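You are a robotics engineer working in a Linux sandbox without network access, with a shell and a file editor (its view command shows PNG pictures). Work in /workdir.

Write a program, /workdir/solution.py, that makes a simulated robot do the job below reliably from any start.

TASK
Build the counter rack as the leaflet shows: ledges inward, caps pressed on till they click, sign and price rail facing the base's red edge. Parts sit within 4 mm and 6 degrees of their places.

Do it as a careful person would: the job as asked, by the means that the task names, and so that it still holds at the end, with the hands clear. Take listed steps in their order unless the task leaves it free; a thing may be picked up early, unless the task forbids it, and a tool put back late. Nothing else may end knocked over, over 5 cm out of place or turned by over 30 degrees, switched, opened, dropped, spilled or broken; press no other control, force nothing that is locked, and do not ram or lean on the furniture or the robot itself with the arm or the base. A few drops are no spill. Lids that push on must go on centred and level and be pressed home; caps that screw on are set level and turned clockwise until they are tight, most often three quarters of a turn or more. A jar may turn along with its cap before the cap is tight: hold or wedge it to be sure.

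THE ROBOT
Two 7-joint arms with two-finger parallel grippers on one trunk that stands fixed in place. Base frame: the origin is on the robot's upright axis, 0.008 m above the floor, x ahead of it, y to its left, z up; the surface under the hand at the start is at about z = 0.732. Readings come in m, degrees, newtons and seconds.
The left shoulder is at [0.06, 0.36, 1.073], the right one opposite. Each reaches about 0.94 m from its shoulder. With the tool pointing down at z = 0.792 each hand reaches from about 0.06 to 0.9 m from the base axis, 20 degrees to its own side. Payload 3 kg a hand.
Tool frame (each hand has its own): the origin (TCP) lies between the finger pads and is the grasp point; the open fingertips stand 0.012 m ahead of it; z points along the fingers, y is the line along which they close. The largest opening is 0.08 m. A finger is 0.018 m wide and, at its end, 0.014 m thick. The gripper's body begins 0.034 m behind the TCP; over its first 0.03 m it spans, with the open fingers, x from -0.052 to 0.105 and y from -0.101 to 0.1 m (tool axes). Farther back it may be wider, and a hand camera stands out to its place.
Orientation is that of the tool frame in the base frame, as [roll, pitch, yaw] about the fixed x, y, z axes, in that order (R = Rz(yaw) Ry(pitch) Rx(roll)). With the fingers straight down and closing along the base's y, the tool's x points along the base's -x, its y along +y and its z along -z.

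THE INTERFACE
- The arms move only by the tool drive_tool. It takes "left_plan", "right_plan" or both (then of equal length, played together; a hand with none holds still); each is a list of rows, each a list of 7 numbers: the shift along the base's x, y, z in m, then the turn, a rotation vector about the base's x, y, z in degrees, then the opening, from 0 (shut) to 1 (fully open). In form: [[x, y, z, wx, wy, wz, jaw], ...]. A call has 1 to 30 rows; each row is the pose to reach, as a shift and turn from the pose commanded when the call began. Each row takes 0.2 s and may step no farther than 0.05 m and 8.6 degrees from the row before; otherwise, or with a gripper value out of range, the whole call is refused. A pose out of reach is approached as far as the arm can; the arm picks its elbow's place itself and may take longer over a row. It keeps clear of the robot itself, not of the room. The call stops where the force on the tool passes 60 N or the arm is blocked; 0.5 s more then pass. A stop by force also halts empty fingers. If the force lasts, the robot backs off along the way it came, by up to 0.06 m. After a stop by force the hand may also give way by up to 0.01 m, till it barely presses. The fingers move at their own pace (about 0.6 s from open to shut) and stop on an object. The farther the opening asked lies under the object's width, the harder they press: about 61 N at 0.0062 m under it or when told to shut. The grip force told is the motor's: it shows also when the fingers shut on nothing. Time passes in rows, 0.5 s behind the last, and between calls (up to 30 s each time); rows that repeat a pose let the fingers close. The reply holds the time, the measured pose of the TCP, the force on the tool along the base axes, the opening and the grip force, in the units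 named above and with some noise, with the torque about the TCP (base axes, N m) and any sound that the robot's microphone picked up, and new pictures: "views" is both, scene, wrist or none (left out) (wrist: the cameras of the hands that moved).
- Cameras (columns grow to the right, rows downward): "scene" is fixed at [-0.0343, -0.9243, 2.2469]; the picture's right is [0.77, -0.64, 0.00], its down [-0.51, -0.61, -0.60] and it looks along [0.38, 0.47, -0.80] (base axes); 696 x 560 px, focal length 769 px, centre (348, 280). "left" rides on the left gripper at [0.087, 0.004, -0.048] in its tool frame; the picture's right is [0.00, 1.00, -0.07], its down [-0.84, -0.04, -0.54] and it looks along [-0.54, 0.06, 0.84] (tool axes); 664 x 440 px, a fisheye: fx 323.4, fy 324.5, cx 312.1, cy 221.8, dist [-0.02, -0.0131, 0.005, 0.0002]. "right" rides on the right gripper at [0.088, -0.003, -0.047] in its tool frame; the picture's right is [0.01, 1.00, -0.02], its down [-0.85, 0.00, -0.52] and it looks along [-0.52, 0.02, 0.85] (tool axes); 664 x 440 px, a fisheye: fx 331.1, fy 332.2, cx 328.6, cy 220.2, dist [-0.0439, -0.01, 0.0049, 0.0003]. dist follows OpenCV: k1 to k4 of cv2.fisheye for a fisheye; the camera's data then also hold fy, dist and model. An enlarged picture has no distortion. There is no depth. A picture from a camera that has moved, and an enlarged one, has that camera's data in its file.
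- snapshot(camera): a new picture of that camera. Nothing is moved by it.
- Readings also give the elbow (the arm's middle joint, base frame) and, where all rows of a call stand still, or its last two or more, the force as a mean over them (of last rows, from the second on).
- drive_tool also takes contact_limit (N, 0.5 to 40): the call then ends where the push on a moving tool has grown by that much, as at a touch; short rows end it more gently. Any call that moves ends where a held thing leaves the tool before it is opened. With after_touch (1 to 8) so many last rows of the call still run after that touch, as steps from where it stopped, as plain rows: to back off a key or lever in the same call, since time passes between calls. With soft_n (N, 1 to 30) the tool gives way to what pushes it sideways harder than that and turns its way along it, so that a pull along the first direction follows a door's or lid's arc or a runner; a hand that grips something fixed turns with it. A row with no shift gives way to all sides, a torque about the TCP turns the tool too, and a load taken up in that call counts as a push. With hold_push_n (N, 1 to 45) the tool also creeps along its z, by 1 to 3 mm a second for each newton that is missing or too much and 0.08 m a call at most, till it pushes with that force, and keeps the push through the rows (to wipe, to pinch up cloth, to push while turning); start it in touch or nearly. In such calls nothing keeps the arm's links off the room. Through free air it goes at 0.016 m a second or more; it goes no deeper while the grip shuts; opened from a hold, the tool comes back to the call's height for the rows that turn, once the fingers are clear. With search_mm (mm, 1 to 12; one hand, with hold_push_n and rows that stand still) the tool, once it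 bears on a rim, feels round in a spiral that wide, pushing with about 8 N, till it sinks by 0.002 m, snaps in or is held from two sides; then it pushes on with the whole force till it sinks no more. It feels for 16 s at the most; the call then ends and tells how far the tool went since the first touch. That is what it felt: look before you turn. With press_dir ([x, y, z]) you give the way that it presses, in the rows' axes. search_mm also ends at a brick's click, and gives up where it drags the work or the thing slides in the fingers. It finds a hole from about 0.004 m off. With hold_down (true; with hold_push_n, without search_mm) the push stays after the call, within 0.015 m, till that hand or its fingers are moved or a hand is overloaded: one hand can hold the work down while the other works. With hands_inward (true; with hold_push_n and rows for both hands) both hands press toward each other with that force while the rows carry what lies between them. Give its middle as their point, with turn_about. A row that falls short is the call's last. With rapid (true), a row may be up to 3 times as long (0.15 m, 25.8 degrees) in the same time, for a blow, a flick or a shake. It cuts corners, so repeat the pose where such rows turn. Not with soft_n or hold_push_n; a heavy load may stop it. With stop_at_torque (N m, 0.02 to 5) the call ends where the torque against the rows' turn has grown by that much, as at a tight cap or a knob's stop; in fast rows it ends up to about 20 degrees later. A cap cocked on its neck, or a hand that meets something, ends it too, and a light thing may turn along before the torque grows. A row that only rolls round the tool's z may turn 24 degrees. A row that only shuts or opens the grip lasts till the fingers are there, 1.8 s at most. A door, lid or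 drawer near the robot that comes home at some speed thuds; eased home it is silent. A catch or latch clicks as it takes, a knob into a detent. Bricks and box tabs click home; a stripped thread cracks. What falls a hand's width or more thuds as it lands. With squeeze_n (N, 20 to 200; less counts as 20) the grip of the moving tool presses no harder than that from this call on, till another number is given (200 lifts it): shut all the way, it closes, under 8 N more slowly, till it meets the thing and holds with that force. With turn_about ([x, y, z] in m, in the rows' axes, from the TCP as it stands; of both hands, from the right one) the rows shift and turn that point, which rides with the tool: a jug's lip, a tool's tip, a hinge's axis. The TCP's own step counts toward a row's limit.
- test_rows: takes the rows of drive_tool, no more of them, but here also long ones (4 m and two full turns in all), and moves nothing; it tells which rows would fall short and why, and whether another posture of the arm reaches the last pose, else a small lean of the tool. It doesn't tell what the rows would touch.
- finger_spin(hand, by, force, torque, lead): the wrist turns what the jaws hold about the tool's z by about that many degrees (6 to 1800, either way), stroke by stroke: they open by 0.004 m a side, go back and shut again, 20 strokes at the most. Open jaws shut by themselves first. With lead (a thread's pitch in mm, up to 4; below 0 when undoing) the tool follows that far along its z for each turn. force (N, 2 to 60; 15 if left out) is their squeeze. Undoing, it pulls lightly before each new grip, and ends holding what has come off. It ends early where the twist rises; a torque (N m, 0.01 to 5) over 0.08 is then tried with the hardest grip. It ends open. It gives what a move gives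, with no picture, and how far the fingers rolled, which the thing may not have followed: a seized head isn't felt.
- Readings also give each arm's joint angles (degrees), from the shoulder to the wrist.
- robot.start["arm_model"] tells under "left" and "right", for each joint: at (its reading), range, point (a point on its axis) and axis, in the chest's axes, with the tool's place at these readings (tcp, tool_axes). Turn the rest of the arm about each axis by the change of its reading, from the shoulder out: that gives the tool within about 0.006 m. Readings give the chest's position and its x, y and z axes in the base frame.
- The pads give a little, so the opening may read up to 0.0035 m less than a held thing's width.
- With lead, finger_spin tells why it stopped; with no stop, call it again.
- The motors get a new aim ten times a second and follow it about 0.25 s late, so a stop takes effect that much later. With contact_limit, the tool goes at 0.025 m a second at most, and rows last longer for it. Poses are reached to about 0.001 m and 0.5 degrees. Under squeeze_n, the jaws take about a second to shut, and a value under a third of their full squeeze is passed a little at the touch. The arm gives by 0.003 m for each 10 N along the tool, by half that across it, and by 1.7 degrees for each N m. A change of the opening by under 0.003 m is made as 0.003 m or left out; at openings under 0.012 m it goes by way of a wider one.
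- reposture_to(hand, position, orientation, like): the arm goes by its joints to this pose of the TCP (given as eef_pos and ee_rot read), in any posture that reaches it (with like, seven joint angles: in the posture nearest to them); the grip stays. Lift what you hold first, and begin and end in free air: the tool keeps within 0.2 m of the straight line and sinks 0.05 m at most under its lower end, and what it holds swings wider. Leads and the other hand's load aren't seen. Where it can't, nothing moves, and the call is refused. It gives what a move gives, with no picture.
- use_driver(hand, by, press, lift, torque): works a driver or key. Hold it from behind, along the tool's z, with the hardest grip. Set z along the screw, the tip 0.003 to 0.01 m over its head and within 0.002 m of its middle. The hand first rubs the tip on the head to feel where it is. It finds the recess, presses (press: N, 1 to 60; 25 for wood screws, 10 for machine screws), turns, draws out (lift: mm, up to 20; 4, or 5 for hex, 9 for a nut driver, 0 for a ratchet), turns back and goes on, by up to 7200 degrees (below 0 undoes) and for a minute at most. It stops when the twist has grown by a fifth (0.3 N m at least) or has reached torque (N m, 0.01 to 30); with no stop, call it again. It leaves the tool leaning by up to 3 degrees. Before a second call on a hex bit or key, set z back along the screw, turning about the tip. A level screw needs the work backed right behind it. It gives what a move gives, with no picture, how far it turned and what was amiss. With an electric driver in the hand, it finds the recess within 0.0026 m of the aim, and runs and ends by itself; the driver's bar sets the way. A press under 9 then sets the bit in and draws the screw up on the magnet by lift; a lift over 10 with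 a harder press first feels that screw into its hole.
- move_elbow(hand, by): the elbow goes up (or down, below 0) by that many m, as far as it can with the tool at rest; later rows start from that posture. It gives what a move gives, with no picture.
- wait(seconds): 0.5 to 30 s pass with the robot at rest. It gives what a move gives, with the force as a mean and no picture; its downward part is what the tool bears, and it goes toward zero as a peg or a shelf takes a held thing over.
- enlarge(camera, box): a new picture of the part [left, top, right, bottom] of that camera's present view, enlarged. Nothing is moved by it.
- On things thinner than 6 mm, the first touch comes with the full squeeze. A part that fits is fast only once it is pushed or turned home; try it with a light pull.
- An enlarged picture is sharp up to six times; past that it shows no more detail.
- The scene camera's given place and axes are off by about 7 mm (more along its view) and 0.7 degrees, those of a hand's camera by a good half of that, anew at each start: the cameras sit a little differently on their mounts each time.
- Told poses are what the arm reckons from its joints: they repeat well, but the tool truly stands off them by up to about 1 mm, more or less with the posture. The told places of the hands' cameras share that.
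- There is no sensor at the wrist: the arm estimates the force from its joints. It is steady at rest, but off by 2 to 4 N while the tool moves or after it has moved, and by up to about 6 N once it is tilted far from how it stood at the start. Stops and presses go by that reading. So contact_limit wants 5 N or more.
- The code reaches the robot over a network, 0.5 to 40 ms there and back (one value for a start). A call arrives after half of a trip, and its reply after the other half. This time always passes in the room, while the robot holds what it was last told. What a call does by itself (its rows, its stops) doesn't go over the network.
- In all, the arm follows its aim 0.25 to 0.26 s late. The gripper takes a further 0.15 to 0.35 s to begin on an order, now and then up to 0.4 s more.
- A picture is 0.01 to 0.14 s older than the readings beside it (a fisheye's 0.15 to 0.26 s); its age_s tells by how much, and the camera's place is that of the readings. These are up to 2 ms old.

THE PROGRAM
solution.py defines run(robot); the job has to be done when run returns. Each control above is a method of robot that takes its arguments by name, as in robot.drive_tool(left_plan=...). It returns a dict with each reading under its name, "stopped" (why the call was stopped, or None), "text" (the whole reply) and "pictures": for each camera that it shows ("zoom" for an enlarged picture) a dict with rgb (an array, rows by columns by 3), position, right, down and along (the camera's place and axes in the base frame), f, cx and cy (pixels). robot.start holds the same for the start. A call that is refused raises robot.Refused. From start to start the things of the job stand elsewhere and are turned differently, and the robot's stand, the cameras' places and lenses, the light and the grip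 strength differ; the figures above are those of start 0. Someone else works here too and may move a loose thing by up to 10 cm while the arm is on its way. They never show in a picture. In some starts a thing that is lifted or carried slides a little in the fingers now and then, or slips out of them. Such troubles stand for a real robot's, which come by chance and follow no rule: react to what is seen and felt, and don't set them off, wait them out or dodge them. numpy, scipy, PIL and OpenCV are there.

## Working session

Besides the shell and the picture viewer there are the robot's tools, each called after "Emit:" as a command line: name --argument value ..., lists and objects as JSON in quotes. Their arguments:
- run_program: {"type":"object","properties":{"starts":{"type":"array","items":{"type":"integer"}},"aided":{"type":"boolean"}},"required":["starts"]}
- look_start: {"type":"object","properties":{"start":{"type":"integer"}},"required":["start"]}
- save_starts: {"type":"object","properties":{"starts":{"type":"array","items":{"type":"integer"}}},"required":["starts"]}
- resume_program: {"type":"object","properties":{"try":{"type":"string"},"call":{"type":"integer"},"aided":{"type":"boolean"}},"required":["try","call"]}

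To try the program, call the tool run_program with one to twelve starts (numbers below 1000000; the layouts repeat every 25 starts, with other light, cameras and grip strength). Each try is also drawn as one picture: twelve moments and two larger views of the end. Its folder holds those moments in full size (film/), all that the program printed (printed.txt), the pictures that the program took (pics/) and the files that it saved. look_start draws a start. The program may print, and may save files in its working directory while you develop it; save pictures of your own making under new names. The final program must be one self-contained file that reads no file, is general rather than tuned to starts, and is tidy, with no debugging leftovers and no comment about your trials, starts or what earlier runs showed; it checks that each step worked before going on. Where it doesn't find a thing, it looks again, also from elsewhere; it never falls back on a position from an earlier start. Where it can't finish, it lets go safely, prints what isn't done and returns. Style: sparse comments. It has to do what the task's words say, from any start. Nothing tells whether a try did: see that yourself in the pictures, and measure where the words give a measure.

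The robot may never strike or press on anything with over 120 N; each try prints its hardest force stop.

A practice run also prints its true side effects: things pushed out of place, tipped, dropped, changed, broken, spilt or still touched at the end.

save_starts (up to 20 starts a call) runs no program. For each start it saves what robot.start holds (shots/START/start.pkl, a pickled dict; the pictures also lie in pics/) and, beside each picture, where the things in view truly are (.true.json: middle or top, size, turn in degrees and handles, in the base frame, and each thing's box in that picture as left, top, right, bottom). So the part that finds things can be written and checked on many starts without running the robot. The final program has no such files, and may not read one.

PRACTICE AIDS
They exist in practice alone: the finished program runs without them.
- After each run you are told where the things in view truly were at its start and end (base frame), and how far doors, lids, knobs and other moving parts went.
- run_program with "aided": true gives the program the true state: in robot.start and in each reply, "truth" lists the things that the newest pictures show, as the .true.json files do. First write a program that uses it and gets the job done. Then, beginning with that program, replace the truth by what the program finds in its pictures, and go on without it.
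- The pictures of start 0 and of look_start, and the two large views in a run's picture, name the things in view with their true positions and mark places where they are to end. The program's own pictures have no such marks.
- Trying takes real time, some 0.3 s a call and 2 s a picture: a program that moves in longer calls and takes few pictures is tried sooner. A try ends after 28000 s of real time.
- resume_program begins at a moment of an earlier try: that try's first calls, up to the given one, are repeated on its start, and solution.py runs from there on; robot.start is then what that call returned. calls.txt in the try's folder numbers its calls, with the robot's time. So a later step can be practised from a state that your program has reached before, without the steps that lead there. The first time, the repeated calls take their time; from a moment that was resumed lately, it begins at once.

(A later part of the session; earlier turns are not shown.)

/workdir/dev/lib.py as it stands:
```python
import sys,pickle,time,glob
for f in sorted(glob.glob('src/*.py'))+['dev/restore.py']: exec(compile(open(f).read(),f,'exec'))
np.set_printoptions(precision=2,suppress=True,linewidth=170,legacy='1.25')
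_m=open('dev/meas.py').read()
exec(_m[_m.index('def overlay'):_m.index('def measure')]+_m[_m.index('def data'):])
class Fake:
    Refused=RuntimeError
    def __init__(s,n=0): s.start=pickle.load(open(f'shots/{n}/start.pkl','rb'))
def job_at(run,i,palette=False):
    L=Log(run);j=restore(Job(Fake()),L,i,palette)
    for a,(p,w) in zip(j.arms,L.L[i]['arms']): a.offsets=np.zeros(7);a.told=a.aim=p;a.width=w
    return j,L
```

```bash
cd /workdir && cat src/e_plan.py
```

```text
# ---------------------------------------------------------------- planning

AMPLE = 25 * MM
MISSED = 3


class Bench:
    """The top's height, and its sides as rows of outward normal and distance."""

    def __init__(self, level, sides):
        self.level, self.sides = level, np.array(sides)

    def margin(self, points):
        """How far inside the top's edges the points are."""
        return (self.sides[:, 2] - points[..., :2] @ self.sides[:, :2].T).min(-1)


class Room:
    """What a hand and its load have to keep clear of."""

    def __init__(self, things, bench=None):
        cloud = np.concatenate([[-EZ], *(thing.world(thing.kind.skin) for thing in things)])
        self.cloud, self.bench = np.ascontiguousarray(cloud[np.argsort(cloud[:, 2])].T), bench

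    def near(self, corners, margin=AMPLE):
        low, high = corners.min(0) - margin, corners.max(0) + margin
        x, y, _ = above = self.cloud[:, np.searchsorted(self.cloud[2], low[2]):]
        return above[:, (x > low[0]) & (x < high[0]) & (y > low[1]) & (y < high[1])].T

    def gap(self, thing):
        corners = thing.corners
        points = self.near(corners)
        nearest = thing.kind.gaps(thing.local(points)).min() if len(points) else AMPLE
        return min(nearest, corners[:, 2].min() - self.bench.level if self.bench else AMPLE, AMPLE)

    def finger_gap(self, tool, width):
        return min(map(self.gap, fingers(tool, width)))

    def hand_gap(self, arm, tool):
        return min(map(self.gap, [Thing(arm.body, tool), *arm.limbs(tool)]))

    def arm_gap(self, arm, tool):
        """The least gap of the arm and its load; the bench's edge counts as a wall for the load's middle."""
        gap = min(self.hand_gap(arm, tool), self.finger_gap(tool, max(arm.jaw, arm.width)))
        if arm.held:
            load = arm.held.moved(tool @ arm.grip)
            gap = min(gap, self.gap(load), max(self.bench.margin(load.centre), 0) + 7 * MM)
        return gap

    def hazard(self, arm, tools):
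        """For each two poses: how much of the way between them the load is so near the edge that it could topple off."""
        if not arm.held:
            return 0
        middles = np.array([arm.held.moved(T @ arm.grip).centre for T in tools])
        margins = self.bench.margin(np.linspace(middles[:, None], middles, 7))
        return ramp(margins, 0.08 + 0.55 * np.ptp(arm.held.corners[:, 2]), 0).mean(0)

    def route(self, arm, start, goal):
        """Corner poses of a short, clear way to the goal, or None."""
        ends = [(T, self.arm_gap(arm, T) - 1.5 * MM) for T in (start, goal)]
        limit = max(1.0, *arm.strain([start, goal]) + 0.02)
        nodes = [start, goal]
        for T, up in itertools.product((start, goal), (0, 0.04, 0.08, 0.12, 0.17, 0.23, 0.3)):
            inward = unit((arm.shoulder - T[:3, 3]) * (1, 1, 0))
            ways = (0, 0), (0.05 * inward, 0), (0.14 * inward, 0), (0.07 * EX, 0), (0, 25)
            if not up or T[2, 3] + up < self.bench.level + 0.46:
                nodes += [pose(turn(np.cross(EZ, inward), lean)[:3, :3] @ T[:3, :3], T[:3, 3] + up * EZ + aside)
                          for aside, lean in ways[not up:]]
        nodes = np.array(nodes)
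        marks = np.hstack([nodes[:, :3, 3], 0.2 * nodes[:, :3, 2]])
        costs = np.linalg.norm(marks[:, None] - marks, axis=2) * (1 + 15 * self.hazard(arm, nodes)) + 0.02

        @functools.cache
        def clear(i, j, margin):
            poses = arm.between(nodes[i], nodes[j], 0.015, 5)
            return arm.strain(poses).max() <= limit and all(
                self.arm_gap(arm, T) >= min(margin, *(gap + 10 * margin * apart(T, end)[0] for end, gap in ends))
                for T in poses[::3] + poses[1::3] + poses[2::3])

        for margin in (20 * MM, 6 * MM, min(6 * MM, *(gap for _, gap in ends))):
            free = [k < 2 or clear(k, k, margin) for k in range(len(nodes))]
            lengths = np.outer(free, free) * costs
            while (before := dijkstra(lengths, indices=0, return_predecessors=True)[1])[1] >= 0:
                legs = [(before[1], 1)]
                while legs[0][0]:
                    legs.insert(0, (before[legs[0][0]], legs[0][0]))
                blocked = next((leg for leg in legs if not clear(*leg, margin)), None)
                if not blocked:
                    return [nodes[j] for _, j in legs]
                lengths[blocked] = 0
        return None


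# tool: where the tool goes, in the thing's frame. grip: the thing in the tool's frame once the pads have squared it.
Grasp = namedtuple("Grasp", "tool grip width cost")


@functools.cache
def grasps_for(kind, scale):
    grasps = []

    def add(x, y, z, yaws, width, pitches, cost=0.0, roll=0):
        for yaw, pitch in itertools.product(yaws, pitches):
            at = np.array([x, y, z]) * MM * scale
            tool, squared = (tool_pose(at, yaw, pitch, k) @ shift(z=-7 * MM) for k in (roll, 0))
            beyond_view = apply(inv(squared), kind.corners * scale)[:, 0].max() > 0.082
            grasps.append(Grasp(tool, inv(squared), width * MM * scale,
                                cost + abs(x + y) / 80 + (abs(pitch) + 3 * abs(roll)) / 40 + 1.5 * beyond_view))

    if kind in (LONG, SHORT):
        spots = range(-96, 97, 12) if kind is LONG else (0, *(side * x for x in range(16, 50, 3) for side in (-1, 1)))
        for x, (z, cost) in itertools.product(spots, ((14, 0), (19, 0.4), (22, 1), (24, 2))):
            add(x, 0, z, (0, 180), 5, range(-30, 31, 10 if kind is LONG else 5), cost)
        for x, roll in itertools.product(np.linspace(-0.8, 0.8, 9) * kind.high[0] / MM, (-24, -16, -8, 8, 16, 24)):
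            add(x, 0, 21, (0, 180), 5, range(-30, 31, 10), 2, roll)
    elif kind is POST:
        for z, cost in ((160, 0), (163, 0.3)):
            add(0, 0, z, QUARTERS, 18, range(-45, 46, 5), cost)
        for z in (25, 85):
            add(0, 0, z, QUARTERS, 18, (-120, -90, 90, 120), 8)
    elif kind is BOARD:
        for y in (-20, 0, 20):
            add(0, y, 22, (90, 270), 12, range(-30, 31, 10))
    elif kind is CAP:
        for z, cost in ((8.5, 0), (11, 0.3)):
            add(0, 0, z, QUARTERS, 23.2, range(-50, 51, 5), cost)
    elif kind is BASE:
        for i, j in CORNERS:
            add(70 * i, 115 * j, 27, [-90 * j], 26.6, range(-20, 11, 10))
    else:
        middle, size = (k(kind.pieces[0], axis=0) / MM for k in (np.mean, np.ptp))
        top = middle[2] + size[2] / 2
        for x, roll in itertools.product(range(-70, 71, 14), range(-24, 25, 4)):
            for depth, cost in ((3, 0), (0.5, 1.5)) if roll or kind is RAIL else [(10, 0)]:
                add(x, middle[1], top - depth, (0, 180), size[1], range(-30, 31, 10), cost, roll)
    return grasps


def square_grasps(kind, scale):
    return [grasp for grasp in grasps_for(kind, scale) if np.allclose(grasp.tool, inv(grasp.grip))]


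def lying_grasps(thing):
    """Grasps from above, across a thing that lies in any way."""
    spans, axes, grasps = np.ptp(thing.kind.pieces[0], axis=0), thing.pose[:3, :3].T, []
    end = spans.max() * thing.scale / 2 - 3 * MM
    spots = np.linspace(-end, end, 2 * int(end / 0.012) + 1) if end > 0.012 else [0]
    for axis in axes[(spans > 0.6 * spans.max()) & (np.abs(axes[:, 2]) < 0.9)]:
        level = unit(np.cross(EZ, axis))
        own = max([*axes, *-axes], key=lambda other: other @ level)
        for across in [level] if own @ level > 0.995 else [level, own]:
            frame = inv(thing.pose) @ pose(np.column_stack([axis, across, np.cross(axis, across)]), thing.centre)
            pieces = [apply(inv(frame), piece * thing.scale) for piece in thing.kind.pieces]
            for x, lift in itertools.product(spots, (1.1 * MM, 6.2 * MM, 9 * MM)):
                near = [piece for piece in pieces if piece[:, 0].min() - 0.0115 < x < piece[:, 0].max() + 0.0115]
                tips = np.concatenate(near)[:, 2].min() + lift
                _, y, z = np.concatenate([piece for piece in near if piece[:, 2].max() > tips - MM] or near).T
                bite, width = min(z[y < y.min() + MM].max(), z[y > y.max() - MM].max()) - tips, np.ptp(y)
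                for yaw, pitch in itertools.product((0, 180), range(-45, 46, 15)):
                    cos, sin = np.abs(turn(EZ, pitch)[:2, 0])
                    at = x, y.min() + width / 2, tips + (5 * cos + 9 * sin) * MM
                    tool = frame @ tool_pose(at, yaw, pitch) @ shift(z=-7 * MM)
                    cost = abs(x) / 0.08 + (abs(x) == end) + 2 * sin + (own @ across < 0.98)
                    cost += 1.7 * crowding(bite - 2 * MM * sin, 0, 9 * MM)
                    if cost < np.inf and width < 0.074:
                        grasps.append(Grasp(tool, inv(tool), width, cost))
    return grasps


def all_grasps(thing):
    return grasps_for(thing.kind, thing.scale) + (lying_grasps(thing) if tilt_of(thing.pose) > 8 else [])


def hooks(thing, direction, width=0.0, asides=(0, -0.03, 0.03, -0.06, 0.06, -0.09, 0.09)):
    """Tool poses with the fingertips behind a thing's top, or failing that on it, to slide it in a direction."""
    heading, found = np.degrees(np.arctan2(direction[1], direction[0])), []
    frame = upright(*thing.centre, heading)
    points = apply(inv(frame), thing.world(thing.kind.skin))
    for aside in asides:
        x, _, z = points[np.abs(points[:, 1] - aside) < 0.018].T
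        if not len(x):
            continue
        edge = np.array([x[z > z.max() - 1.5 * MM].min(), aside, z.max()])
        for (behind, depth, cost), yaw, lean, camera in itertools.product(
                ((3.5, 9, 0), (3.5, 5, 1), (3, 3, 2), (-6, 4, 5)), range(-30, 31, 15), range(0, 61, 10), (0, 180)):
            face = tool_pose(edge - behind * MM * EX, yaw, lean)
            tool = inv(thing.pose) @ frame @ face @ shift(9 * MM, 0, (depth - 12) * MM) @ turn(EZ, camera)
            cost += abs(aside) / 0.03 + lean / 30 + abs(yaw) * (0.03 + 4 * width)
            found.append(Grasp(tool, inv(tool), width, cost))
    return found


def shoves(base, side):
    """Tool poses with the spread fingertips slanting against the base's left (1) or right (-1) edge."""
    edge = np.array([0, side * (140 * base.scale + 3.5), 11 * base.scale]) * MM
    tools = [tool_pose(edge, -90 * side, -lean) @ turn(EZ, 180) @ shift(z=-12 * MM) for lean in range(45, 56, 2)]
    return [Grasp(tool, inv(tool), 0.06, 0.0) for tool in tools]


def from_above(grasp):
    """Whether a hand with this grasp can stand the thing upright."""
    return grasp.grip[2, 2] < -0.6 and abs(grasp.grip[1, 2]) < 0.4


def undercuts(kind, grasp):
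    """Whether a finger lies under a part of the upright thing, so that the hand can't leave it upward."""
    return abs(grasp.grip[1, 2]) > 0.5 or kind is POST and grasp.tool[2, 3] < (TIERS[1] + 3) * MM


def hover(thing, grasp, by):
    """The tool's pose so far above a grasp, in line with the faces that it grips."""
    across = thing.pose[:3, :3] @ grasp.grip[1, :3]
    return pose(at=by * unit(EZ - across[2] * across)) @ thing.pose @ grasp.tool


def opening(width, wide=False):
    return min(width + (13 if wide else 8) * MM, 0.08)


def crowding(gap, least, enough):
    """What a gap costs: nothing if it is enough, and no end under the least."""
    return np.inf if gap < least else 3 * max(0, (enough - gap) / (enough - least)) ** 2


def filled_in(way, step=12 * MM):
    """Poses all along a way that doesn't turn."""
    return np.concatenate([np.linspace(A, B, int(apart(A, B)[0] / step) + 2) for A, B in zip(way, way[1:])])


def carrying(grasps, way):
    """For each grasp, the tool's poses that bring the thing along a way."""
    return np.array(way)[None] @ inv([grasp.grip for grasp in grasps])[:, None]


class Station:
    """The tool's way to a place for each grasp, and what each grasp costs there."""

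    def __init__(self, room, arm, grasps, tools, leeway=0.0):
        self.room, self.arm, self.grasps, self.tools, self.leeway = room, arm, grasps, np.array(tools), leeway
        strain = arm.strain(self.tools).reshape(len(grasps), -1).max(1)
        self.effort = np.where(strain < 0.95 + 30 * leeway, 2 * strain ** 3, np.inf)
        for miss in arm.misses:
            self.shun(miss, MISSED)
        self.crowding = functools.cache(self.crowding)

    def shun(self, tool, cost):
        """Adds a cost to the grasps that end near this pose."""
        self.effort[np.all(np.abs(self.tools[:, -1] - tool) < (0.2, 0.2, 0.2, 0.015), axis=(1, 2))] += cost

    def crowding(self, k):
        hand, tips = self.room.hand_gap(self.arm, self.tools[k, -1]), AMPLE
        for tool in filled_in(self.tools[k, ::-1]):
            hand = min(hand, self.room.gap(Thing(self.arm.body, tool)))
            tips = min(tips, self.room.finger_gap(tool, opening(self.grasps[k].width)))
            cost = crowding(hand + self.leeway, 1.5 * MM, 8 * MM) + crowding(tips + self.leeway, 0.8 * MM, 3 * MM)
            if cost == np.inf:
                break
        return cost


class Meeting:
    """Where one hand can pass its load to the other, and what each of the taker's grasps costs there."""

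    ATTITUDES = Rotation.random(1200, random_state=1).as_matrix()

    def __init__(self, spots, giver, hold, taker, grasps):
        self.giver, self.hold, self.taker, self.grasps = giver, hold, taker, grasps
        self.effort, self.hand = np.zeros(len(grasps)), Room(giver.hand_parts(inv(hold.grip), opening(hold.width)))
        places = np.array([pose(R) for R in self.ATTITUDES])
        places = np.concatenate([pose(at=spot) @ places for spot, _ in spots])
        cost = np.repeat([cost for _, cost in spots], len(self.ATTITUDES)) + self.unease(giver, places @ inv(hold.grip))
        self.places, self.cost = places[cost < np.inf], cost[cost < np.inf]
        self.crowding = functools.cache(self.crowding)

    @staticmethod
    def unease(arm, tools):
        strain, (_, sideways, upward) = arm.strain(tools), tools[:, :3, 2].T
        cost = strain + (1 + upward) ** 2 + 0.5 * (1 + arm.side * sideways)
        return np.where((strain < 0.5) & (upward < 0.15), cost, np.inf)

    def ranked(self, grasp):
        cost = self.cost + self.unease(self.taker, self.places @ inv(grasp.grip))
        return [(cost[n], self.places[n]) for n in np.argsort(cost)[:150] if cost[n] < np.inf]

    def crowding(self, k):
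        grasp = self.grasps[k]
        taken = Room(self.taker.hand_parts(inv(grasp.grip), grasp.width))
        gaps = []
        for (room, arm, hold), back in itertools.product(((self.hand, self.taker, grasp), (taken, self.giver, self.hold)),
                                                         (0, 0.015, 0.03, 0.05)):
            gaps.append([room.gap(part) for part in arm.hand_parts(inv(hold.grip) @ shift(z=-back), opening(hold.width))])
            hand, *tips = np.min(gaps, axis=0)
            cost = crowding(hand, 12 * MM, AMPLE) + crowding(min(tips), 1.5 * MM, 20 * MM)
            if cost == np.inf:
                return cost
        return cost + min([cost for cost, _ in self.ranked(grasp)], default=np.inf)


def best_grasp(*stations):
    """Cost and the grasp that serves all the stations best; None if no grasp does."""
    grasps = stations[0].grasps
    floor = sum(station.effort for station in stations) + [grasp.cost for grasp in grasps]
    best = np.inf, None
    for k in np.argsort(floor):
        cost = floor[k]
        if cost >= best[0]:
            break
        for station in stations:
            cost += station.crowding(k) if cost < best[0] else 0
        if cost < best[0]:
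            best = cost, grasps[k]
    return best
```

```bash
cd /workdir && cat src/g_cell.py src/c_hunt.py
```

```text
# ---------------------------------------------------------------- moving about and keeping stock

# Where a hand looks (x, y to its own side, height over the bench), from how far, and its yaw and pitch.
SURVEY = ((0.72, 0.52, 0, 0.45, 0, 10), (0.80, 0.47, 0.13, 0.38, 30, 0), (0.82, 0.38, 0.13, 0.38, 0, -3),
          (0.80, 0.33, 0.13, 0.38, -35, -3), (0.70, 0.22, 0, 0.48, 0, 20), (0.74, -0.02, 0, 0.45, -20, 3),
          (0.62, 0.10, 0, 0.34, -90, 25), (0.60, 0.22, 0, 0.36, -170, 25), (0.66, 0.32, 0, 0.42, -90, 0),
          (0.62, 0.34, 0, 0.36, 70, 15))
STOCK = ((POST, 4, 12), (LONG, 4, 0), (SHORT, 4, 0), (BOARD, 2, 0), (CAP, 4, 0), (RAIL, 1, 18), (SIGN, 1, 18))
IN_REACH = (0.43, -0.85), (1.02, 0.75)
CLEAR = 0.55


def clearness(kind):
    """The support from which a loose thing of this kind counts as seen."""
    return CLEAR if kind in (BASE, BOARD) else 0.72


def rocked(thing, by):
    """A copy of the thing and, if it sits on its channel, copies tipped either way."""
    ridge = thing.frame(z=13)
    leans = (0, -by, by) if thing.kind in (SIGN, RAIL) and tilt_of(thing.pose) < 12 else [0]
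    return [thing.moved(ridge @ turn(EX, lean) @ inv(ridge) @ thing.pose) for lean in leans]


class Cell:
    """The two arms, and what is known of the things on the bench."""

    def __init__(self, robot):
        self.robot, self.arms = robot, [Arm(robot, hand) for hand in HANDS]
        self.bench, self.scale = Bench(0.74, [(-1, 0, 0)]), 1.0
        self.stock, self.rack, self.palette = [], None, None
        self.sweeps = itertools.cycle(((0, 0), (-0.02, 12), (0.01, -12)))

    @property
    def things(self):
        return [thing for thing in self.stock if not thing.lost]

    @property
    def lost(self):
        return [thing for thing in self.stock if thing.lost]

    @property
    def loose(self):
        return [thing for thing in self.besides(*self.rack.things, *(arm.held for arm in self.arms)) if thing.kind.tint]

    def besides(self, *things):
        return [thing for thing in self.things if thing not in things]

    def riders(self, thing):
        return self.rack.things if thing is self.rack.base else [thing]

    def relocate(self, thing, place):
        motion = place @ inv(thing.pose)
        for rider in self.riders(thing):
            rider.pose = motion @ rider.pose

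    def other(self, arm):
        return self.arms[arm is self.arms[0]]

    def nearer_arm(self, point):
        return min(self.arms, key=lambda arm: np.linalg.norm(arm.shoulder - point) - bool(arm.held))

    def room(self, *without, parts=()):
        return Room([*self.besides(*without, *(arm.held for arm in self.arms)), *parts], self.bench)

    def follow(self, arm, goal, parts=()):
        distance, angle = apart(arm.aim, arm.pose)
        if distance > 2 * MM or angle > 1:
            arm.aim = arm.pose
        way = self.room(parts=[*parts, *self.other(arm).parts]).route(arm, arm.aim, goal)
        if way is None:
            raise Trouble(f"the {arm.hand} arm has no clear way")
        for corner in way:
            arm.swing(corner)

    def travel(self, arm, goal):
        other = self.other(arm)
        if other.jaw and not other.stands_at(other.lookout):
            self.park(other)
        self.follow(arm, goal)

    def park(self, arm):
        home = tool_pose((0.38, arm.side * 0.55, 1.1))
        if not arm.stands_at(home):
            self.follow(arm, home)

    def is_free(self, room, arm, tool):
        return min(room.finger_gap(tool, 0.08), room.arm_gap(arm, tool)) >= AMPLE

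    def watch(self, arm, points):
        """Pictures of the points on the rack, from the hand itself and from the other one, which looks from aside."""
        other = self.other(arm)
        if not other.stands_at(other.lookout):
            target, room = self.rack.base.frame(z=160)[:3, 3], self.room(parts=arm.parts)
            poses = [other.viewpoint(target, distance, -other.side * yaw, pitch)
                     for yaw in (45, 55, 65, 75) for pitch in (-25, -15, -5) for distance in (0.52, 0.58)]
            other.lookout = next((T for T in poses if other.strain(T) < 0.6 and self.is_free(room, other, T)), poses[-1])
            self.follow(other, other.lookout)
            other.open_wide()
        return self.look_together(arm, points)

    def look_together(self, arm, points):
        arm.rest_for()
        other = self.other(arm)
        other.read(arm.reply)
        near, far = arm.look(points), other.look(points)
        near.blockers, far.blockers = other.parts, arm.parts
        return [near, far]

    def glance(self, arm, points=None):
        arm.rest_for()
        return arm.look(points)

    def inspect(self, points, count, distance, parts=()):
        """Pictures of the points from several sides."""
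        target, room, views = (points.min(0) + points.max(0)) / 2, self.room(parts=parts), []
        arm = self.nearer_arm(target)
        self.park(self.other(arm))
        poses = np.array([arm.viewpoint(target, distance * far, yaw, pitch)
                          for far in (1, 1.25, 1.6) for yaw in range(0, 360, 20) for pitch in (-15, 0, 15)])
        eyes = (poses @ arm.camera)[:, :3, 3] - target
        strain = arm.strain(poses)
        cost = np.where(strain < 0.7, strain / 3 + np.linalg.norm(eyes, axis=1) / distance - unit(eyes)[:, 2], np.inf)
        while len(views) < count:
            spins = arm.posture(poses).spin - arm.posture(arm.aim).spin
            k = np.argmin(cost + np.abs(spins) / 250 + 2 * np.linalg.norm((poses - arm.aim)[:, :3, 3], axis=1))
            if cost[k] == np.inf:
                raise Trouble("there is no free place to look from")
            cost[k] = np.inf
            if self.is_free(room, arm, poses[k]):
                self.follow(arm, poses[k], parts)
                arm.open_wide()
                views.append(self.glance(arm, points))
                views[-1].blockers = [arm.held.moved(arm.held.pose)] if arm.held else []
                cost += 3 * ramp(unit(eyes) @ unit(eyes[k]), 0.78, 1)
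        return views

    def sweep(self):
        """Pictures of the whole bench, from other places each time."""
        views, (back, turned) = [], next(self.sweeps)
        for arm in self.arms:
            self.park(self.other(arm))
            for x, y, z, distance, yaw, pitch in SURVEY:
                target = np.array([x + back, arm.side * y, self.bench.level + z])
                goal = arm.viewpoint(target, distance, arm.side * yaw + turned, pitch)
                if arm.strain(goal) < 1 and self.is_free(self.room(), arm, goal):
                    self.follow(arm, goal)
                    arm.open_wide()
                    views.append(self.glance(arm))
        return views

    def survey(self):
        views, calibration = self.sweep(), Calibration(self.bench.level)
        calibration.improve(views, Chart(*IN_REACH, 1.4 * MM), 24, 1.5 * MM)
        chart = Chart(*IN_REACH, 2 * MM)
        bases = locate(chart, views, BASE, 0.98, calibration.level, least=0.2)
        if not bases:
            raise Trouble("the base is not in sight")
        base = bases[0]
        size_up(views, base, calibration.level)
        boards = locate(chart, views, BOARD, base.scale, calibration.level, 2, bases)
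        calibration.improve(views, Chart(*IN_REACH, 0.8 * MM), 5, 0.2 * MM, bases + boards)
        for arm in self.arms:
            arm.tune(*calibration.errors(arm.hand))
        size_up(views, base, calibration.level)
        level, self.scale, self.rack = calibration.level, base.scale, Rack(base)
        self.stock = [base, find_leaflet(views, base)]
        for kind, count, height in STOCK:
            found = locate(chart, views, kind, self.scale, level + height * MM * self.scale, count, self.things)
            if not found:
                raise Trouble(f"no {kind.name} is in sight")
            self.stock += found
            for _ in range(count - len(found)):
                self.stock.append(found[0].moved(found[0].pose))
                self.stock[-1].lost = True
            if kind is POST:
                middle = np.mean([post.pose[:2, 3] for post in found], axis=0)
                self.stock.append(Thing(POST_STAND, upright(*middle, level, yaw_of(found[0].pose)), self.scale))
            if height:
                self.stock += [Thing(POST_CUP if kind is POST else SIGN_STAND, t.pose, self.scale) for t in found]
        for thing in self.loose:
            thing.lost = support(best_views(views, thing, self.things), [thing], self.things) < clearness(thing.kind)
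        self.bench = find_bench(views, level, self.loose)
        posts = [thing for thing in self.loose if thing.kind is POST]
        close = self.inspect(np.concatenate([post.corners for post in posts]), 2, 0.3)
        for post in posts * 2:
            self.confirm(close, post)
        self.palette = Palette(views, self.things, self.bench)

    def confirm(self, views, thing):
        """Refits a loose thing, also which way round it stands; False if the views don't show it there or close by."""
        others = self.besides(thing)
        guesses = [thing.turned(EZ, yaw) for yaw in {POST: QUARTERS, LONG: (0, 180), SHORT: (0, 180)}.get(thing.kind, [0])]
        worth, best = best_fit(views, guesses, (2, 2, 0, 0, 0, 2), others, 3 * MM)
        if worth < 0.8:
            jogged = [tipped.moved(shift(x * MM, y * MM) @ tipped.pose) for guess in guesses for tipped in rocked(guess, 5)
                      for x, y in itertools.product(range(-14, 15, 7), repeat=2)]
            new_worth, new = best_fit(views, jogged, others=others, slack=5 * MM)
            print('   jogged',round(worth,2),round(new_worth,2),(new.pose-thing.pose)[:2,3]*1e3)  #D
            taken = any(overlap(new, twin) for twin in others if twin.kind is new.kind)
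            if new_worth > max(worth + 0.1, 0.78) and not taken:
                worth, best = new_worth, new
        print('   confirm',thing.kind.name,round(worth,2),(best.pose-thing.pose)[:2,3]*1e3,round(apart(thing.pose,best.pose)[1],2))  #D
        if worth < clearness(thing.kind):
            return False
        self.relocate(thing, best.pose)
        return True

    def shows(self, views, thing):
        """Whether the views would show enough of the thing to judge it."""
        points = thing.world(thing.kind.skin[::len(thing.kind.skin) // 40])
        shares = [in_sight(view, points, self.besides(thing), -0.5 * MM).mean() for view in views]
        return sum(share for share in shares if share > 0.4) > 1.2

    def search(self, thing):
        """Looks for a lost thing where it was last, then all over the bench, and checks on the things round it."""
        spot = np.append(thing.centre[:2], self.bench.level + 0.07)
        views = self.inspect(spot + box(0.17, 0.17, 0.07), 4, 0.34)
        if not self.recognise(views, thing, Chart(spot - 0.3, spot + 0.3, 3 * MM)):
            views += self.sweep()
            if not self.recognise(views, thing, Chart(*IN_REACH, 4 * MM)):
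                raise Trouble(f"a {thing.kind.name} is nowhere to be seen")
        for other in self.loose:
            if other is not thing and self.shows(views, other):
                other.lost = not self.confirm(best_views(views, other, self.things), other)

    def recognise(self, views, thing, chart):
        """Finds the thing in the views and makes sure of it from close by, which adds to the views."""
        known = self.besides(*self.riders(thing))
        seats = [seat for seat in self.rack.open_seats() if seat.kind is thing.kind]
        hints = [thing.pose, thing.taken_from, *(seat.place() for seat in seats)]
        worth, seen = hunt(Haze(self.palette, chart, views, thing.kind, known), views, thing, known, hints)
        if worth < 0.35:
            return False
        parts = [rider.moved(seen.pose @ inv(thing.pose) @ rider.pose) for rider in self.riders(thing)]
        points = np.concatenate([seen.corners + offset for offset in box(0.012, 0.012, 0.0)])
        close = self.inspect(points, 3, 0.19 + seen.radius / 2, parts)
        chart = Chart(points.min(0) - 0.06, points.max(0) + 0.06, 2 * MM)
        haze = Haze(self.palette, chart, close + best_views(views, seen, known, 3), thing.kind, known)
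        views += close
        worth, seen = hunt(haze, views, thing, known, [seen.pose, *hints])
        if worth < (CLEAR + clearness(thing.kind)) / 2:
            return False
        if thing is self.rack.base:
            seen.pose = upright(*seen.pose[:2, 3], self.bench.level, yaw_of(seen.pose))
        self.relocate(thing, seen.pose)
        thing.lost = False
        for seat in seats:
            if seat.kind is not CAP and seat.holds(thing):
                seat.thing, thing.pose = thing, seat.nearest(thing)
        return True

    def check_seat(self, views, seat):
        """Whether the views show the seat's part sitting in it."""
        thing, others = seat.thing, self.besides(seat.thing)
        worth, seen = best_fit(views, rocked(thing, 4), (2, 2, 2, 1.5, 1.5, 1.5), others)
        D=inv(seat.nearest(seen))@seen.pose;print('   seated',seat.name,round(worth,2),D[:3,3]*1e3,np.degrees(rotvec(D[:3,:3])),faces_right(views, seen, others),"tilt %.1f"%tilt_of(seen.pose))  #D
        seat.tilt = tilt_of(seen.pose)
        return worth >= CLEAR and seat.holds(seen) and faces_right(views, seen, others)

    def check_rack(self, count):
        """Looks the rack over, refits it and gives up the parts that don't sit in their seats."""
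        views = self.inspect(self.rack.corners, count, 0.3)
        before=self.rack.base.pose  #D
        worth = self.rack.track(views, self.things, 8 * MM)
        print('   rack',round(worth,2),(self.rack.base.pose-before)[:2,3]*1e3,round(apart(self.rack.base.pose,before)[1],2))  #D
        if worth < CLEAR:
            self.rack.base.lost = True
            raise Trouble("the rack is not where it was")
        self.rack.take_up_play(views, self.things)
        for seat in self.rack.seats[::-1]:
            if seat.thing and seat.kind is not CAP and self.shows(views, seat.thing) and not self.check_seat(views, seat):
                if self.rack.bears_nothing(seat):
                    seat.thing.lost, seat.thing = True, None
                    raise Trouble(f"the {seat.name} does not sit right")


# ---------------------------------------------------------------- finding things that lie anyhow

class Palette:
    """The colours that the things, the bench and the room beyond it have in this light."""

    SHRINK = 3

    def __init__(self, views, things, bench):
        self.bench, samples = bench, defaultdict(list)
        self.woods = {hand: np.median([wood_colour(log_colour(v.rgb[::6, ::6])) for v in views if v.hand == hand], axis=0)
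                      for hand in HANDS}
        for view in views:
            colours, layers = self.colours(view), self.layers(view, things)
            tops = np.max(list(layers.values()), axis=0)
            for name, layer in layers.items():
                samples[name].append(colours[ndimage.binary_erosion(layer == tops)])
        samples = {name: np.concatenate(found) for name, found in samples.items()}
        self.trees = {name: KDTree(found[::len(found) // 600 + 1]) for name, found in samples.items()}

    def colours(self, view):
        small = cv2.resize(view.rgb, None, fx=1 / self.SHRINK, fy=1 / self.SHRINK, interpolation=cv2.INTER_AREA)
        return (log_colour(small) - self.woods[view.hand]) / (0.04, 0.05, 0.4)

    def layers(self, view, things):
        """For each kind, a shrunk picture of how high it stands where it should show."""
        shape = np.int32(np.round(view.size[::-1] / self.SHRINK))
        ground = view.on_level(self.SHRINK * np.stack(np.indices(shape)[::-1], axis=-1) + 1, self.bench.level)
        on_bench = (self.bench.margin(ground) > 6 * MM) & (ground[..., 0] < 1.05)
        layers = defaultdict(lambda: np.zeros(shape), bench=on_bench * MM, room=~on_bench * MM)
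        pieces = [(thing.kind.name, thing.world(piece)) for thing in things for piece in thing.kind.pieces]
        for name, piece in sorted(pieces, key=lambda k: k[1][:, 2].max()):
            if np.any((piece - view.eye) @ view.pose[:3, 2] > 0.01):
                uv = np.clip((view.project(piece) - 1) / self.SHRINK, -1e4, 1e4)
                cv2.fillConvexPoly(layers[name], cv2.convexHull(np.int32(uv.round())), piece[:, 2].max())
        return layers

    def likeness(self, name, colours):
        return (self.trees[name].query(colours, [4], eps=0.3, distance_upper_bound=9)[0][..., 0] + 0.4) ** -3

    def votes(self, view, kind, things):
        """For each pixel: whether it looks more like the kind than like what should show there, and that one's height."""
        colours, layers = self.colours(view), self.layers(view, [*things, *view.blockers])
        tops = np.max(list(layers.values()), axis=0)
        wanted, expected = self.likeness(kind.name, colours), np.full(tops.shape, 0.008)
        for name, layer in layers.items():
            near = ndimage.binary_dilation(layer, iterations=2)
            expected[near] = np.maximum(expected[near], self.likeness(name, colours[near]))
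        return cv2.resize(np.float32(np.dstack([(wanted - expected) / (wanted + expected), tops])), view.size)


class Haze:
    """How much the views speak for a thing of a kind, besides the known ones, at each point over the bench."""

    def __init__(self, palette, chart, views, kind, known):
        self.step, self.level = chart.step, palette.bench.level
        self.low = np.append(chart.low, self.level - chart.step)
        levels = self.low[2] + np.arange(0, 0.27, chart.step)
        total, count = np.zeros((2, len(levels), *chart.shape), np.float32)
        for view in views:
            votes = palette.votes(view, kind, known)
            for k, z in enumerate(levels):
                laid, valid = chart.draw(view, z, votes)
                vote, top = laid[..., 0], laid[..., 1]
                valid &= (vote > 0) | (top < z)
                total[k] += valid * np.minimum(vote, 2 * vote)
                count[k] += valid
        inner = np.moveaxis((total - 1) / (count + 1), 0, 2)[1:-1, 1:-1, 1:-1]
        self.field = np.pad(inner, 1, constant_values=-2)

    def at(self, points):
        cells = np.clip(np.rint((points - self.low) / self.step).astype(int), 0, np.array(self.field.shape) - 1)
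        return self.field[cells[..., 0], cells[..., 1], cells[..., 2]]

    def depth(self, thing):
        return self.at(thing.world(0.95 * thing.kind.skin + 0.05 * thing.kind.centre)).mean()

    def guesses(self, kind, scale, count):
        """Unlike poses in which the thing lies deepest in the haze, found by trial and error."""
        dice = np.random.default_rng(0)
        points = 0.95 * scale * (dice.choice(kind.skin, 70) - kind.centre)
        cells = np.argwhere(self.field > min(0.5 * self.field.max(), self.field.max() - 0.1))
        places = self.low + self.step * dice.choice(cells, (250, 1))
        attitudes = np.tile(np.eye(3), (250, 1, 1, 1))
        for spread in np.geomspace(2, 0.03, 22):
            turns = Rotation.from_rotvec(spread * dice.normal(size=(30, 3)) * dice.random((30, 3))).as_matrix()
            shifts = dice.normal(size=(30, 3)) * dice.random((30, 1)) * (2 * MM + 0.3 * min(spread, 0.5) * kind.radius)
            places = np.hstack([places, places + shifts])
            attitudes = np.hstack([attitudes, attitudes @ turns])
            worth = self.at(places[:, :, None] + points @ attitudes.swapaxes(2, 3)).mean(2)
            best = np.arange(len(worth))[:, None], worth.argmax(1)[:, None]
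            places, attitudes = places[best], attitudes[best]
        found = []
        for k in np.argsort(-worth.max(1)):
            guess = Thing(kind, pose(attitudes[k, 0], places[k, 0]) @ pose(at=-scale * kind.centre), scale)
            if len(found) < count and all(np.abs(guess.corners - other.corners).max() > 0.012 for other in found):
                found.append(guess)
        return found


def lookalikes(thing):
    """The poses in which the thing fills much the same space."""
    if thing.kind is CAP:
        return [thing.turned(EX, roll) for roll in QUARTERS] + [thing.turned(EY, pitch) for pitch in (90, 270)]
    yaws = QUARTERS if thing.kind is POST else (0, 180)
    upended = [thing.turned(EX, 180)]
    if thing.kind is POST:
        upended.append(thing.moved(thing.frame(z=sum(TIERS) + 11.5) @ turn(EX, 180)))
    return [guess.turned(EZ, yaw) for guess in (thing, *upended) for yaw in yaws]


def at_rest(thing, level):
    """The poses in which the thing would lie flat in much the same place: on the level, if it is that low."""
    found = []
    axes = thing.pose[:3, :3].T
    heading = min(axes, key=lambda axis: abs(axis[2])) if thing.kind is CAP else thing.kind.length @ axes
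    for rest, yaw in itertools.product(thing.kind.resting_poses(), QUARTERS if thing.kind is CAP else (0, 180)):
        T = upright(*thing.middle[:2], level, yaw + np.degrees(np.arctan2(heading[1], heading[0])))
        guess = thing.moved(T @ pose(rest[:3, :3], rest[:3, 3] * thing.scale))
        above = thing.centre[2] - guess.centre[2]
        found.append(guess.moved(raised(guess.pose, above * (above > 7 * MM))))
    return found


ANYHOW = (5, 5, 5, 15, 15, 15)


def hunt(haze, views, thing, known, hints=()):
    """The likeliest pose of a thing in the haze, and how well the views bear it out."""
    kind = thing.kind
    guesses = haze.guesses(kind, thing.scale, 8)
    hints = [hint for hint in map(thing.moved, hints) if haze.depth(hint) > haze.depth(guesses[0]) - 0.5]
    views = best_views(views, guesses[0], known)

    def fitted(guesses, slack=4 * MM, freedom=ANYHOW):
        for guess in guesses:
            guess = guess.moved(guess.pose)
            fit_pose(views, guess, freedom, known, slack)
            yield guess

    def best_of(*guesses):
        return likeliest(views, [k for k in guesses if k.corners[:, 2].min() > haze.level - 4 * MM] or guesses, known)

    _, best = best_of(*fitted(guesses + hints, 6 * MM), *fitted(hints, 1.5 * MM))
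    for _ in range(2):
        rolled = [best.turned(kind.length, roll) for roll in (-40, -20, 20, 40)]
        slid = [best.moved(best.pose @ pose(at=by * MM * kind.length)) for by in (-14, -7, 7, 14)]
        jogged = [best.moved(pose(at=by * MM * axis) @ best.pose) for by in (-6, 6) for axis in np.eye(3)]
        flat = at_rest(best, haze.level)
        _, best = best_of(best, *fitted(lookalikes(best) + rolled + slid + jogged + flat), *fitted(flat, freedom=LEVEL))
    guesses = [best, *fitted(lookalikes(best))]
    worth, best = best_of(*[guess for guess in guesses if faces_right(views, guess, known)] or guesses)
    print('   hunt',kind.name,'%.2f %.2f'%(worth,haze.depth(best)),best.centre,round(tilt_of(best.pose)),'low %.1f'%(1e3*(best.corners[:,2].min()-haze.level)))  #D
    best.pose = raised(best.pose, max(haze.level - best.corners[:, 2].min(), 0))
    return worth + 0.6 * min(haze.depth(best) + 0.2, 0), best
```

```bash
cd /workdir && cat dev/p.sh dev/s.sh; sh dev/p.sh 037_42 1437 1730 | cut -c1-150 | head -130
```

```text
# sh dev/p.sh 017_0 from to [t]: printed lines between two call numbers (t: trace too)
d=runs/$(echo $1 | sed 's/_/_start/')
( awk -F'[[/]' -v a=$2 -v b=$3 '$2>=a && $2<=b {print $2, $0}' $d/printed.txt | grep -v seated; [ -n "$4" ] && awk -v a=$2 -v b=$3 '$1>=a && $1<=b {$2="";$3="";$4="";print $1,$0}' $d/trace.txt ) | sort -s -n -k1,1 | cut -d' ' -f2- | cut -c1-${W:-140}
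# summary of a run: sh dev/s.sh 016
for d in runs/$1_start*; do echo "== $d seated $(grep -c seated $d/printed.txt) $(grep 'seated sign' $d/printed.txt | tail -1 | grep -o 'tilt.*')"; grep -E "Setback|touch|pressed F|LEANT|Error|Trouble:|DROP|pass|rake|slid|built|Not done" $d/printed.txt | grep -v "rail stands other" | cut -c1-${W:-90} | head -${2:-20}; done
[1437/294] DROP price rail 4 [0.59 0.02 0.97]
[1439/294] Setback: a price rail slipped out of the fingers
[1457/298]    hunt price rail 0.71 -0.36 [0.64 0.04 0.86] 101 low 38.8
[1472/301]    hunt price rail 0.68 -0.48 [0.63 0.01 0.85] 71 low 21.0
[1544/321]    hunt price rail 0.67 -0.35 [0.61 0.04 0.84] 101 low 7.4
[1559/324]    hunt price rail 0.78 -0.83 [0.59 0.02 0.91] 4 low 144.3
[1559/324] Setback: a price rail is nowhere to be seen
[1573/328]    hunt price rail 0.63 -0.57 [0.62 0.03 0.89] 96 low 69.4
[1582/331]    hunt price rail 0.00 -0.11 [ 0.63 -0.03  0.83] 121 low 8.1
[1650/351]    hunt price rail 0.77 -0.61 [0.6  0.03 0.91] 90 low 157.7
[1665/354]    hunt price rail 0.81 -0.21 [0.59 0.02 0.9 ] 0 low 141.0
[1681/358]    rack 0.83 [-0.47  0.15] 0.03
[1681/358]    costs [[99]]
[1681/358]    costs [[99]]
[1681/358] Setback: no hand can take a price rail
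[1693/362]    hunt price rail 0.76 -0.79 [0.6  0.02 0.91] 95 low 150.7
[1706/365]    hunt price rail 0.90 -0.50 [0.6  0.02 0.91] 97 low 148.3
[1719/369]    rack 0.86 [-0.04  0.02] 0.03
[1719/369]    costs [[99]]
[1719/369] take price rail left [0.6  0.02 0.91] 97 [-62.26   8.83  12.98] [-0.26 -0.97 -0.  ]
[1723/370]    jogged 0.62 0.77 [-1.54  5.17]
[1723/370]    confirm price rail 0.62 [-0.9   2.05] 2.5
[1723/370] Setback: a price rail is not where it was
```

```bash
cd /workdir && sh dev/p.sh 037_42 1723 3000 | cut -c1-150 | head -120; cat dev/show.py; ls runs/037_start42 runs/037_start42/film
```

```text
[1723/370]    jogged 0.62 0.77 [-1.54  5.17]
[1723/370]    confirm price rail 0.62 [-0.9   2.05] 2.5
[1723/370] Setback: a price rail is not where it was
[1737/374]    hunt price rail 0.74 -0.60 [0.63 0.04 0.85] 89 low 30.7
[1749/377]    hunt price rail 0.65 -0.36 [0.6  0.04 0.85] 89 low 19.1
[1817/397]    hunt price rail 0.82 -0.41 [0.6  0.02 0.89] 130 low 122.9
[1832/400]    hunt price rail 0.73 -0.91 [0.59 0.02 0.91] 178 low 144.1
[1832/400] Setback: a price rail is nowhere to be seen
[1850/404]    hunt price rail 0.92 -0.79 [0.59 0.02 0.91] 76 low 151.3
[1861/407]    hunt price rail 0.00 -0.05 [0.6  0.02 0.89] 1 low 127.2
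[1930/427]    hunt price rail 0.80 -0.07 [0.6  0.03 0.89] 17 low 104.1
[1945/430]    hunt price rail 0.71 -0.16 [0.59 0.02 0.9 ] 5 low 140.8
[1961/434]    rack 0.85 [ 0.06 -0.07] 0.0
[1961/434]    costs [[99]]
[1961/434]    costs [[99]]
[1961/434] Setback: no hand can take a price rail
[1973/438]    hunt price rail 0.78 -0.61 [0.61 0.04 0.9 ] 160 low 137.0
[1985/441]    hunt price rail 0.94 -0.64 [0.61 0.04 0.91] 157 low 142.2
[1998/445]    rack 0.85 [-0.11  0.09] 0.01
[1998/445]    costs [[99]]
[1998/445]    costs [[99]]
[1998/445] rake price rail [ 18.12 -67.61   0.  ] [0.62 0.01 0.94] [ 0.13  0.48 -0.87] [0.22 0.84 0.5 ] 3.9
[2002/446]    jogged 0.49 0.55 [-8.66 14.15]
[2002/446]    confirm price rail 0.49 [-0.77  1.46] 0.02
[2002/446] Setback: a price rail is not where it was
[2016/450]    hunt price rail 0.86 -0.68 [0.61 0.04 0.9 ] 147 low 136.0
[2025/453]    hunt price rail 0.84 -0.46 [0.61 0.04 0.9 ] 147 low 136.2
[2039/457]    rack 0.86 [0.1  0.04] 0.08
[2039/457]    costs [[99]]
[2039/457]    costs [[99]]
[2039/457] Setback: no hand can take a price rail
[2053/461]    hunt price rail 0.87 -0.66 [0.59 0.01 0.9 ] 3 low 137.3
[2062/464]    hunt price rail 0.00 -0.05 [0.6  0.03 0.89] 27 low 120.5
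[2132/484]    hunt price rail 0.98 -0.16 [0.59 0.02 0.9 ] 3 low 134.0
[2148/487]    hunt price rail 0.90 -0.48 [0.61 0.04 0.9 ] 149 low 136.3
[2165/491]    rack 0.82 [-0.05 -0.34] 0.03
[2165/491]    costs [[99]]
[2165/491]    costs [[99]]
[2165/491] rake price rail [ 9.06 33.81  0.  ] [ 0.62 -0.05  0.93] [-0.24 -0.24 -0.94] [-0.66 -0.66  0.34] 4.6
[2170/492]    jogged 0.47 0.7 [-8.86 -9.04]
[2170/492]    confirm price rail 0.47 [-3.58  3.55] 2.67
[2170/492] Setback: a price rail is not where it was
[2184/496]    hunt price rail 0.83 -0.62 [0.61 0.02 0.9 ] 22 low 135.3
[2193/499]    hunt price rail 0.82 -0.58 [0.59 0.01 0.89] 3 low 132.1
[2261/519]    hunt price rail 0.84 0.03 [0.6  0.03 0.9 ] 6 low 134.9
[2276/522]    hunt price rail 0.93 -1.04 [0.58 0.03 0.9 ] 141 low 128.3
[2276/522] Setback: a price rail is nowhere to be seen
[2291/526]    hunt price rail 0.66 -0.24 [ 0.69 -0.05  0.8 ] 68 low 4.3
[2308/529]    hunt price rail 0.85 -0.83 [ 0.62 -0.02  0.84] 6 low 78.6
[2379/549]    hunt price rail 0.73 -0.02 [0.61 0.02 0.84] 85 low 12.4
[2395/552]    hunt price rail 0.92 -0.78 [0.59 0.02 0.91] 2 low 145.0
[2395/552] Setback: a price rail is nowhere to be seen
[2410/556]    hunt price rail 0.68 -0.35 [ 0.7  -0.03  0.83] 128 low 34.4
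[2426/559]    hunt price rail 0.86 -1.03 [0.6  0.04 0.9 ] 66 low 118.3
[2497/579]    hunt price rail 0.74 -0.51 [0.62 0.04 0.9 ] 140 low 126.1
[2512/582]    hunt price rail 0.70 -0.61 [0.6  0.02 0.91] 94 low 157.0
[2512/582] Setback: a price rail is nowhere to be seen
[2528/586]    hunt price rail 0.00 -0.60 [0.61 0.04 0.89] 24 low 115.3
[2595/606]    hunt price rail 0.81 -0.42 [0.59 0.02 0.9 ] 9 low 142.1
[2610/609]    hunt price rail 0.60 -0.18 [0.63 0.03 0.77] 170 low -0.2
[2610/609] Setback: a price rail is nowhere to be seen
[2615/609] Not done: price rail
# python3 dev/show.py [kind] run:i,j run:k ...  -> pics/m1.png
exec(open('dev/lib.py').read())
import os
args=sys.argv[1:];name=None if ':' in args[0] else args.pop(0);ims=[];S=int(os.environ.get('S',440))
for a in args:
    r,ix=a.split(':');L=Log(r.replace('_','_start'))
    for i in map(int,ix.split(',')):
        v=L.view(i);T=L.things(i)
        if name:
            t=min([t for t in T if t.kind.name.startswith(name)],key=lambda t:min(np.linalg.norm(t.centre-p[:3,3]) for p,w in L.L[i]['arms']))
            ims.append(overlay(v,[t],T,S,pts=t.corners))
        else: ims.append(cv2.resize(v.rgb[...,::-1],(S,S),interpolation=cv2.INTER_AREA))
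sheet(ims,cols=int(os.environ.get('C',3)))
runs/037_start42:
calls.txt
film
film.png
log.pkl
pics
printed.txt
solution.py
trace.txt

runs/037_start42/film:
00_0s.png
01_73s.png
02_199s.png
03_403s.png
04_762s.png
05_1071s.png
06_1467s.png
07_2008s.png
08_2738s.png
09_3218s.png
10_3780s.png
11_4387s.png
```

```bash
cd /workdir && cat dev/lib.py dev/tr.py dev/hunts.py
```

```text
import sys,pickle,time,glob
for f in sorted(glob.glob('src/*.py'))+['dev/restore.py']: exec(compile(open(f).read(),f,'exec'))
np.set_printoptions(precision=2,suppress=True,linewidth=170,legacy='1.25')
_m=open('dev/meas.py').read()
exec(_m[_m.index('def overlay'):_m.index('def measure')]+_m[_m.index('def data'):])
class Fake:
    Refused=RuntimeError
    def __init__(s,n=0): s.start=pickle.load(open(f'shots/{n}/start.pkl','rb'))
def job_at(run,i,palette=False):
    L=Log(run);j=restore(Job(Fake()),L,i,palette)
    for a,(p,w) in zip(j.arms,L.L[i]['arms']): a.offsets=np.zeros(7);a.told=a.aim=p;a.width=w
    return j,L
# python3 dev/tr.py 034_75 name x y z : history of the truth near a place
import sys,pickle,numpy as np
r,s=sys.argv[1].split('_');p=np.array(sys.argv[3:6],float);last=None
for c,tr in pickle.load(open(f'runs/{r}_start{s}/log.pkl','rb'))['truth']:
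    for t in tr:
        if sys.argv[2] in t['name'] and np.linalg.norm(t['centre']-p)<.03:
            k=(t['centre'],t['yaw'],t.get('tilt'))
            if last is None or np.abs(np.subtract(k[0],last[0])).max()>.0015 or k[2]!=last[2]: print(c,*k);last=k
# replays the searches of runs offline
exec(open('dev/lib.py').read())
for run in sys.argv[1:]:
    L=Log(run);n=0
    for i,e in enumerate(L.L):
        if 'recognise' in e['by'] and 'recognise' not in L.L[i-1]['by'] and 'search' in L.L[i-4]['by'] and 'sweep' not in L.L[i-1]['by'] and n<4:
            n+=1
            j,_=job_at(run,i,True);thing=max(j.lost,key=lambda t:t.radius);known=j.things
            views=[L.view(k) for k in range(i-4,i)];close=[L.view(k) for k in range(i,i+3)]
            spot = np.append(thing.centre[:2], j.bench.level + 0.07)
            j.inspect=lambda *a,**k: close
            print(run,i,thing.kind.name,flush=True);print('  ->',j.recognise(views,thing,Chart(spot-.3,spot+.3,3*MM)),(thing.centre*1e3).round(1),flush=True)
```

```bash
cd /workdir && export OMP_NUM_THREADS=1; python3 dev/show.py 037_42:294,296,298,299,300,363,364,369,440
```

```text
(no output)
```

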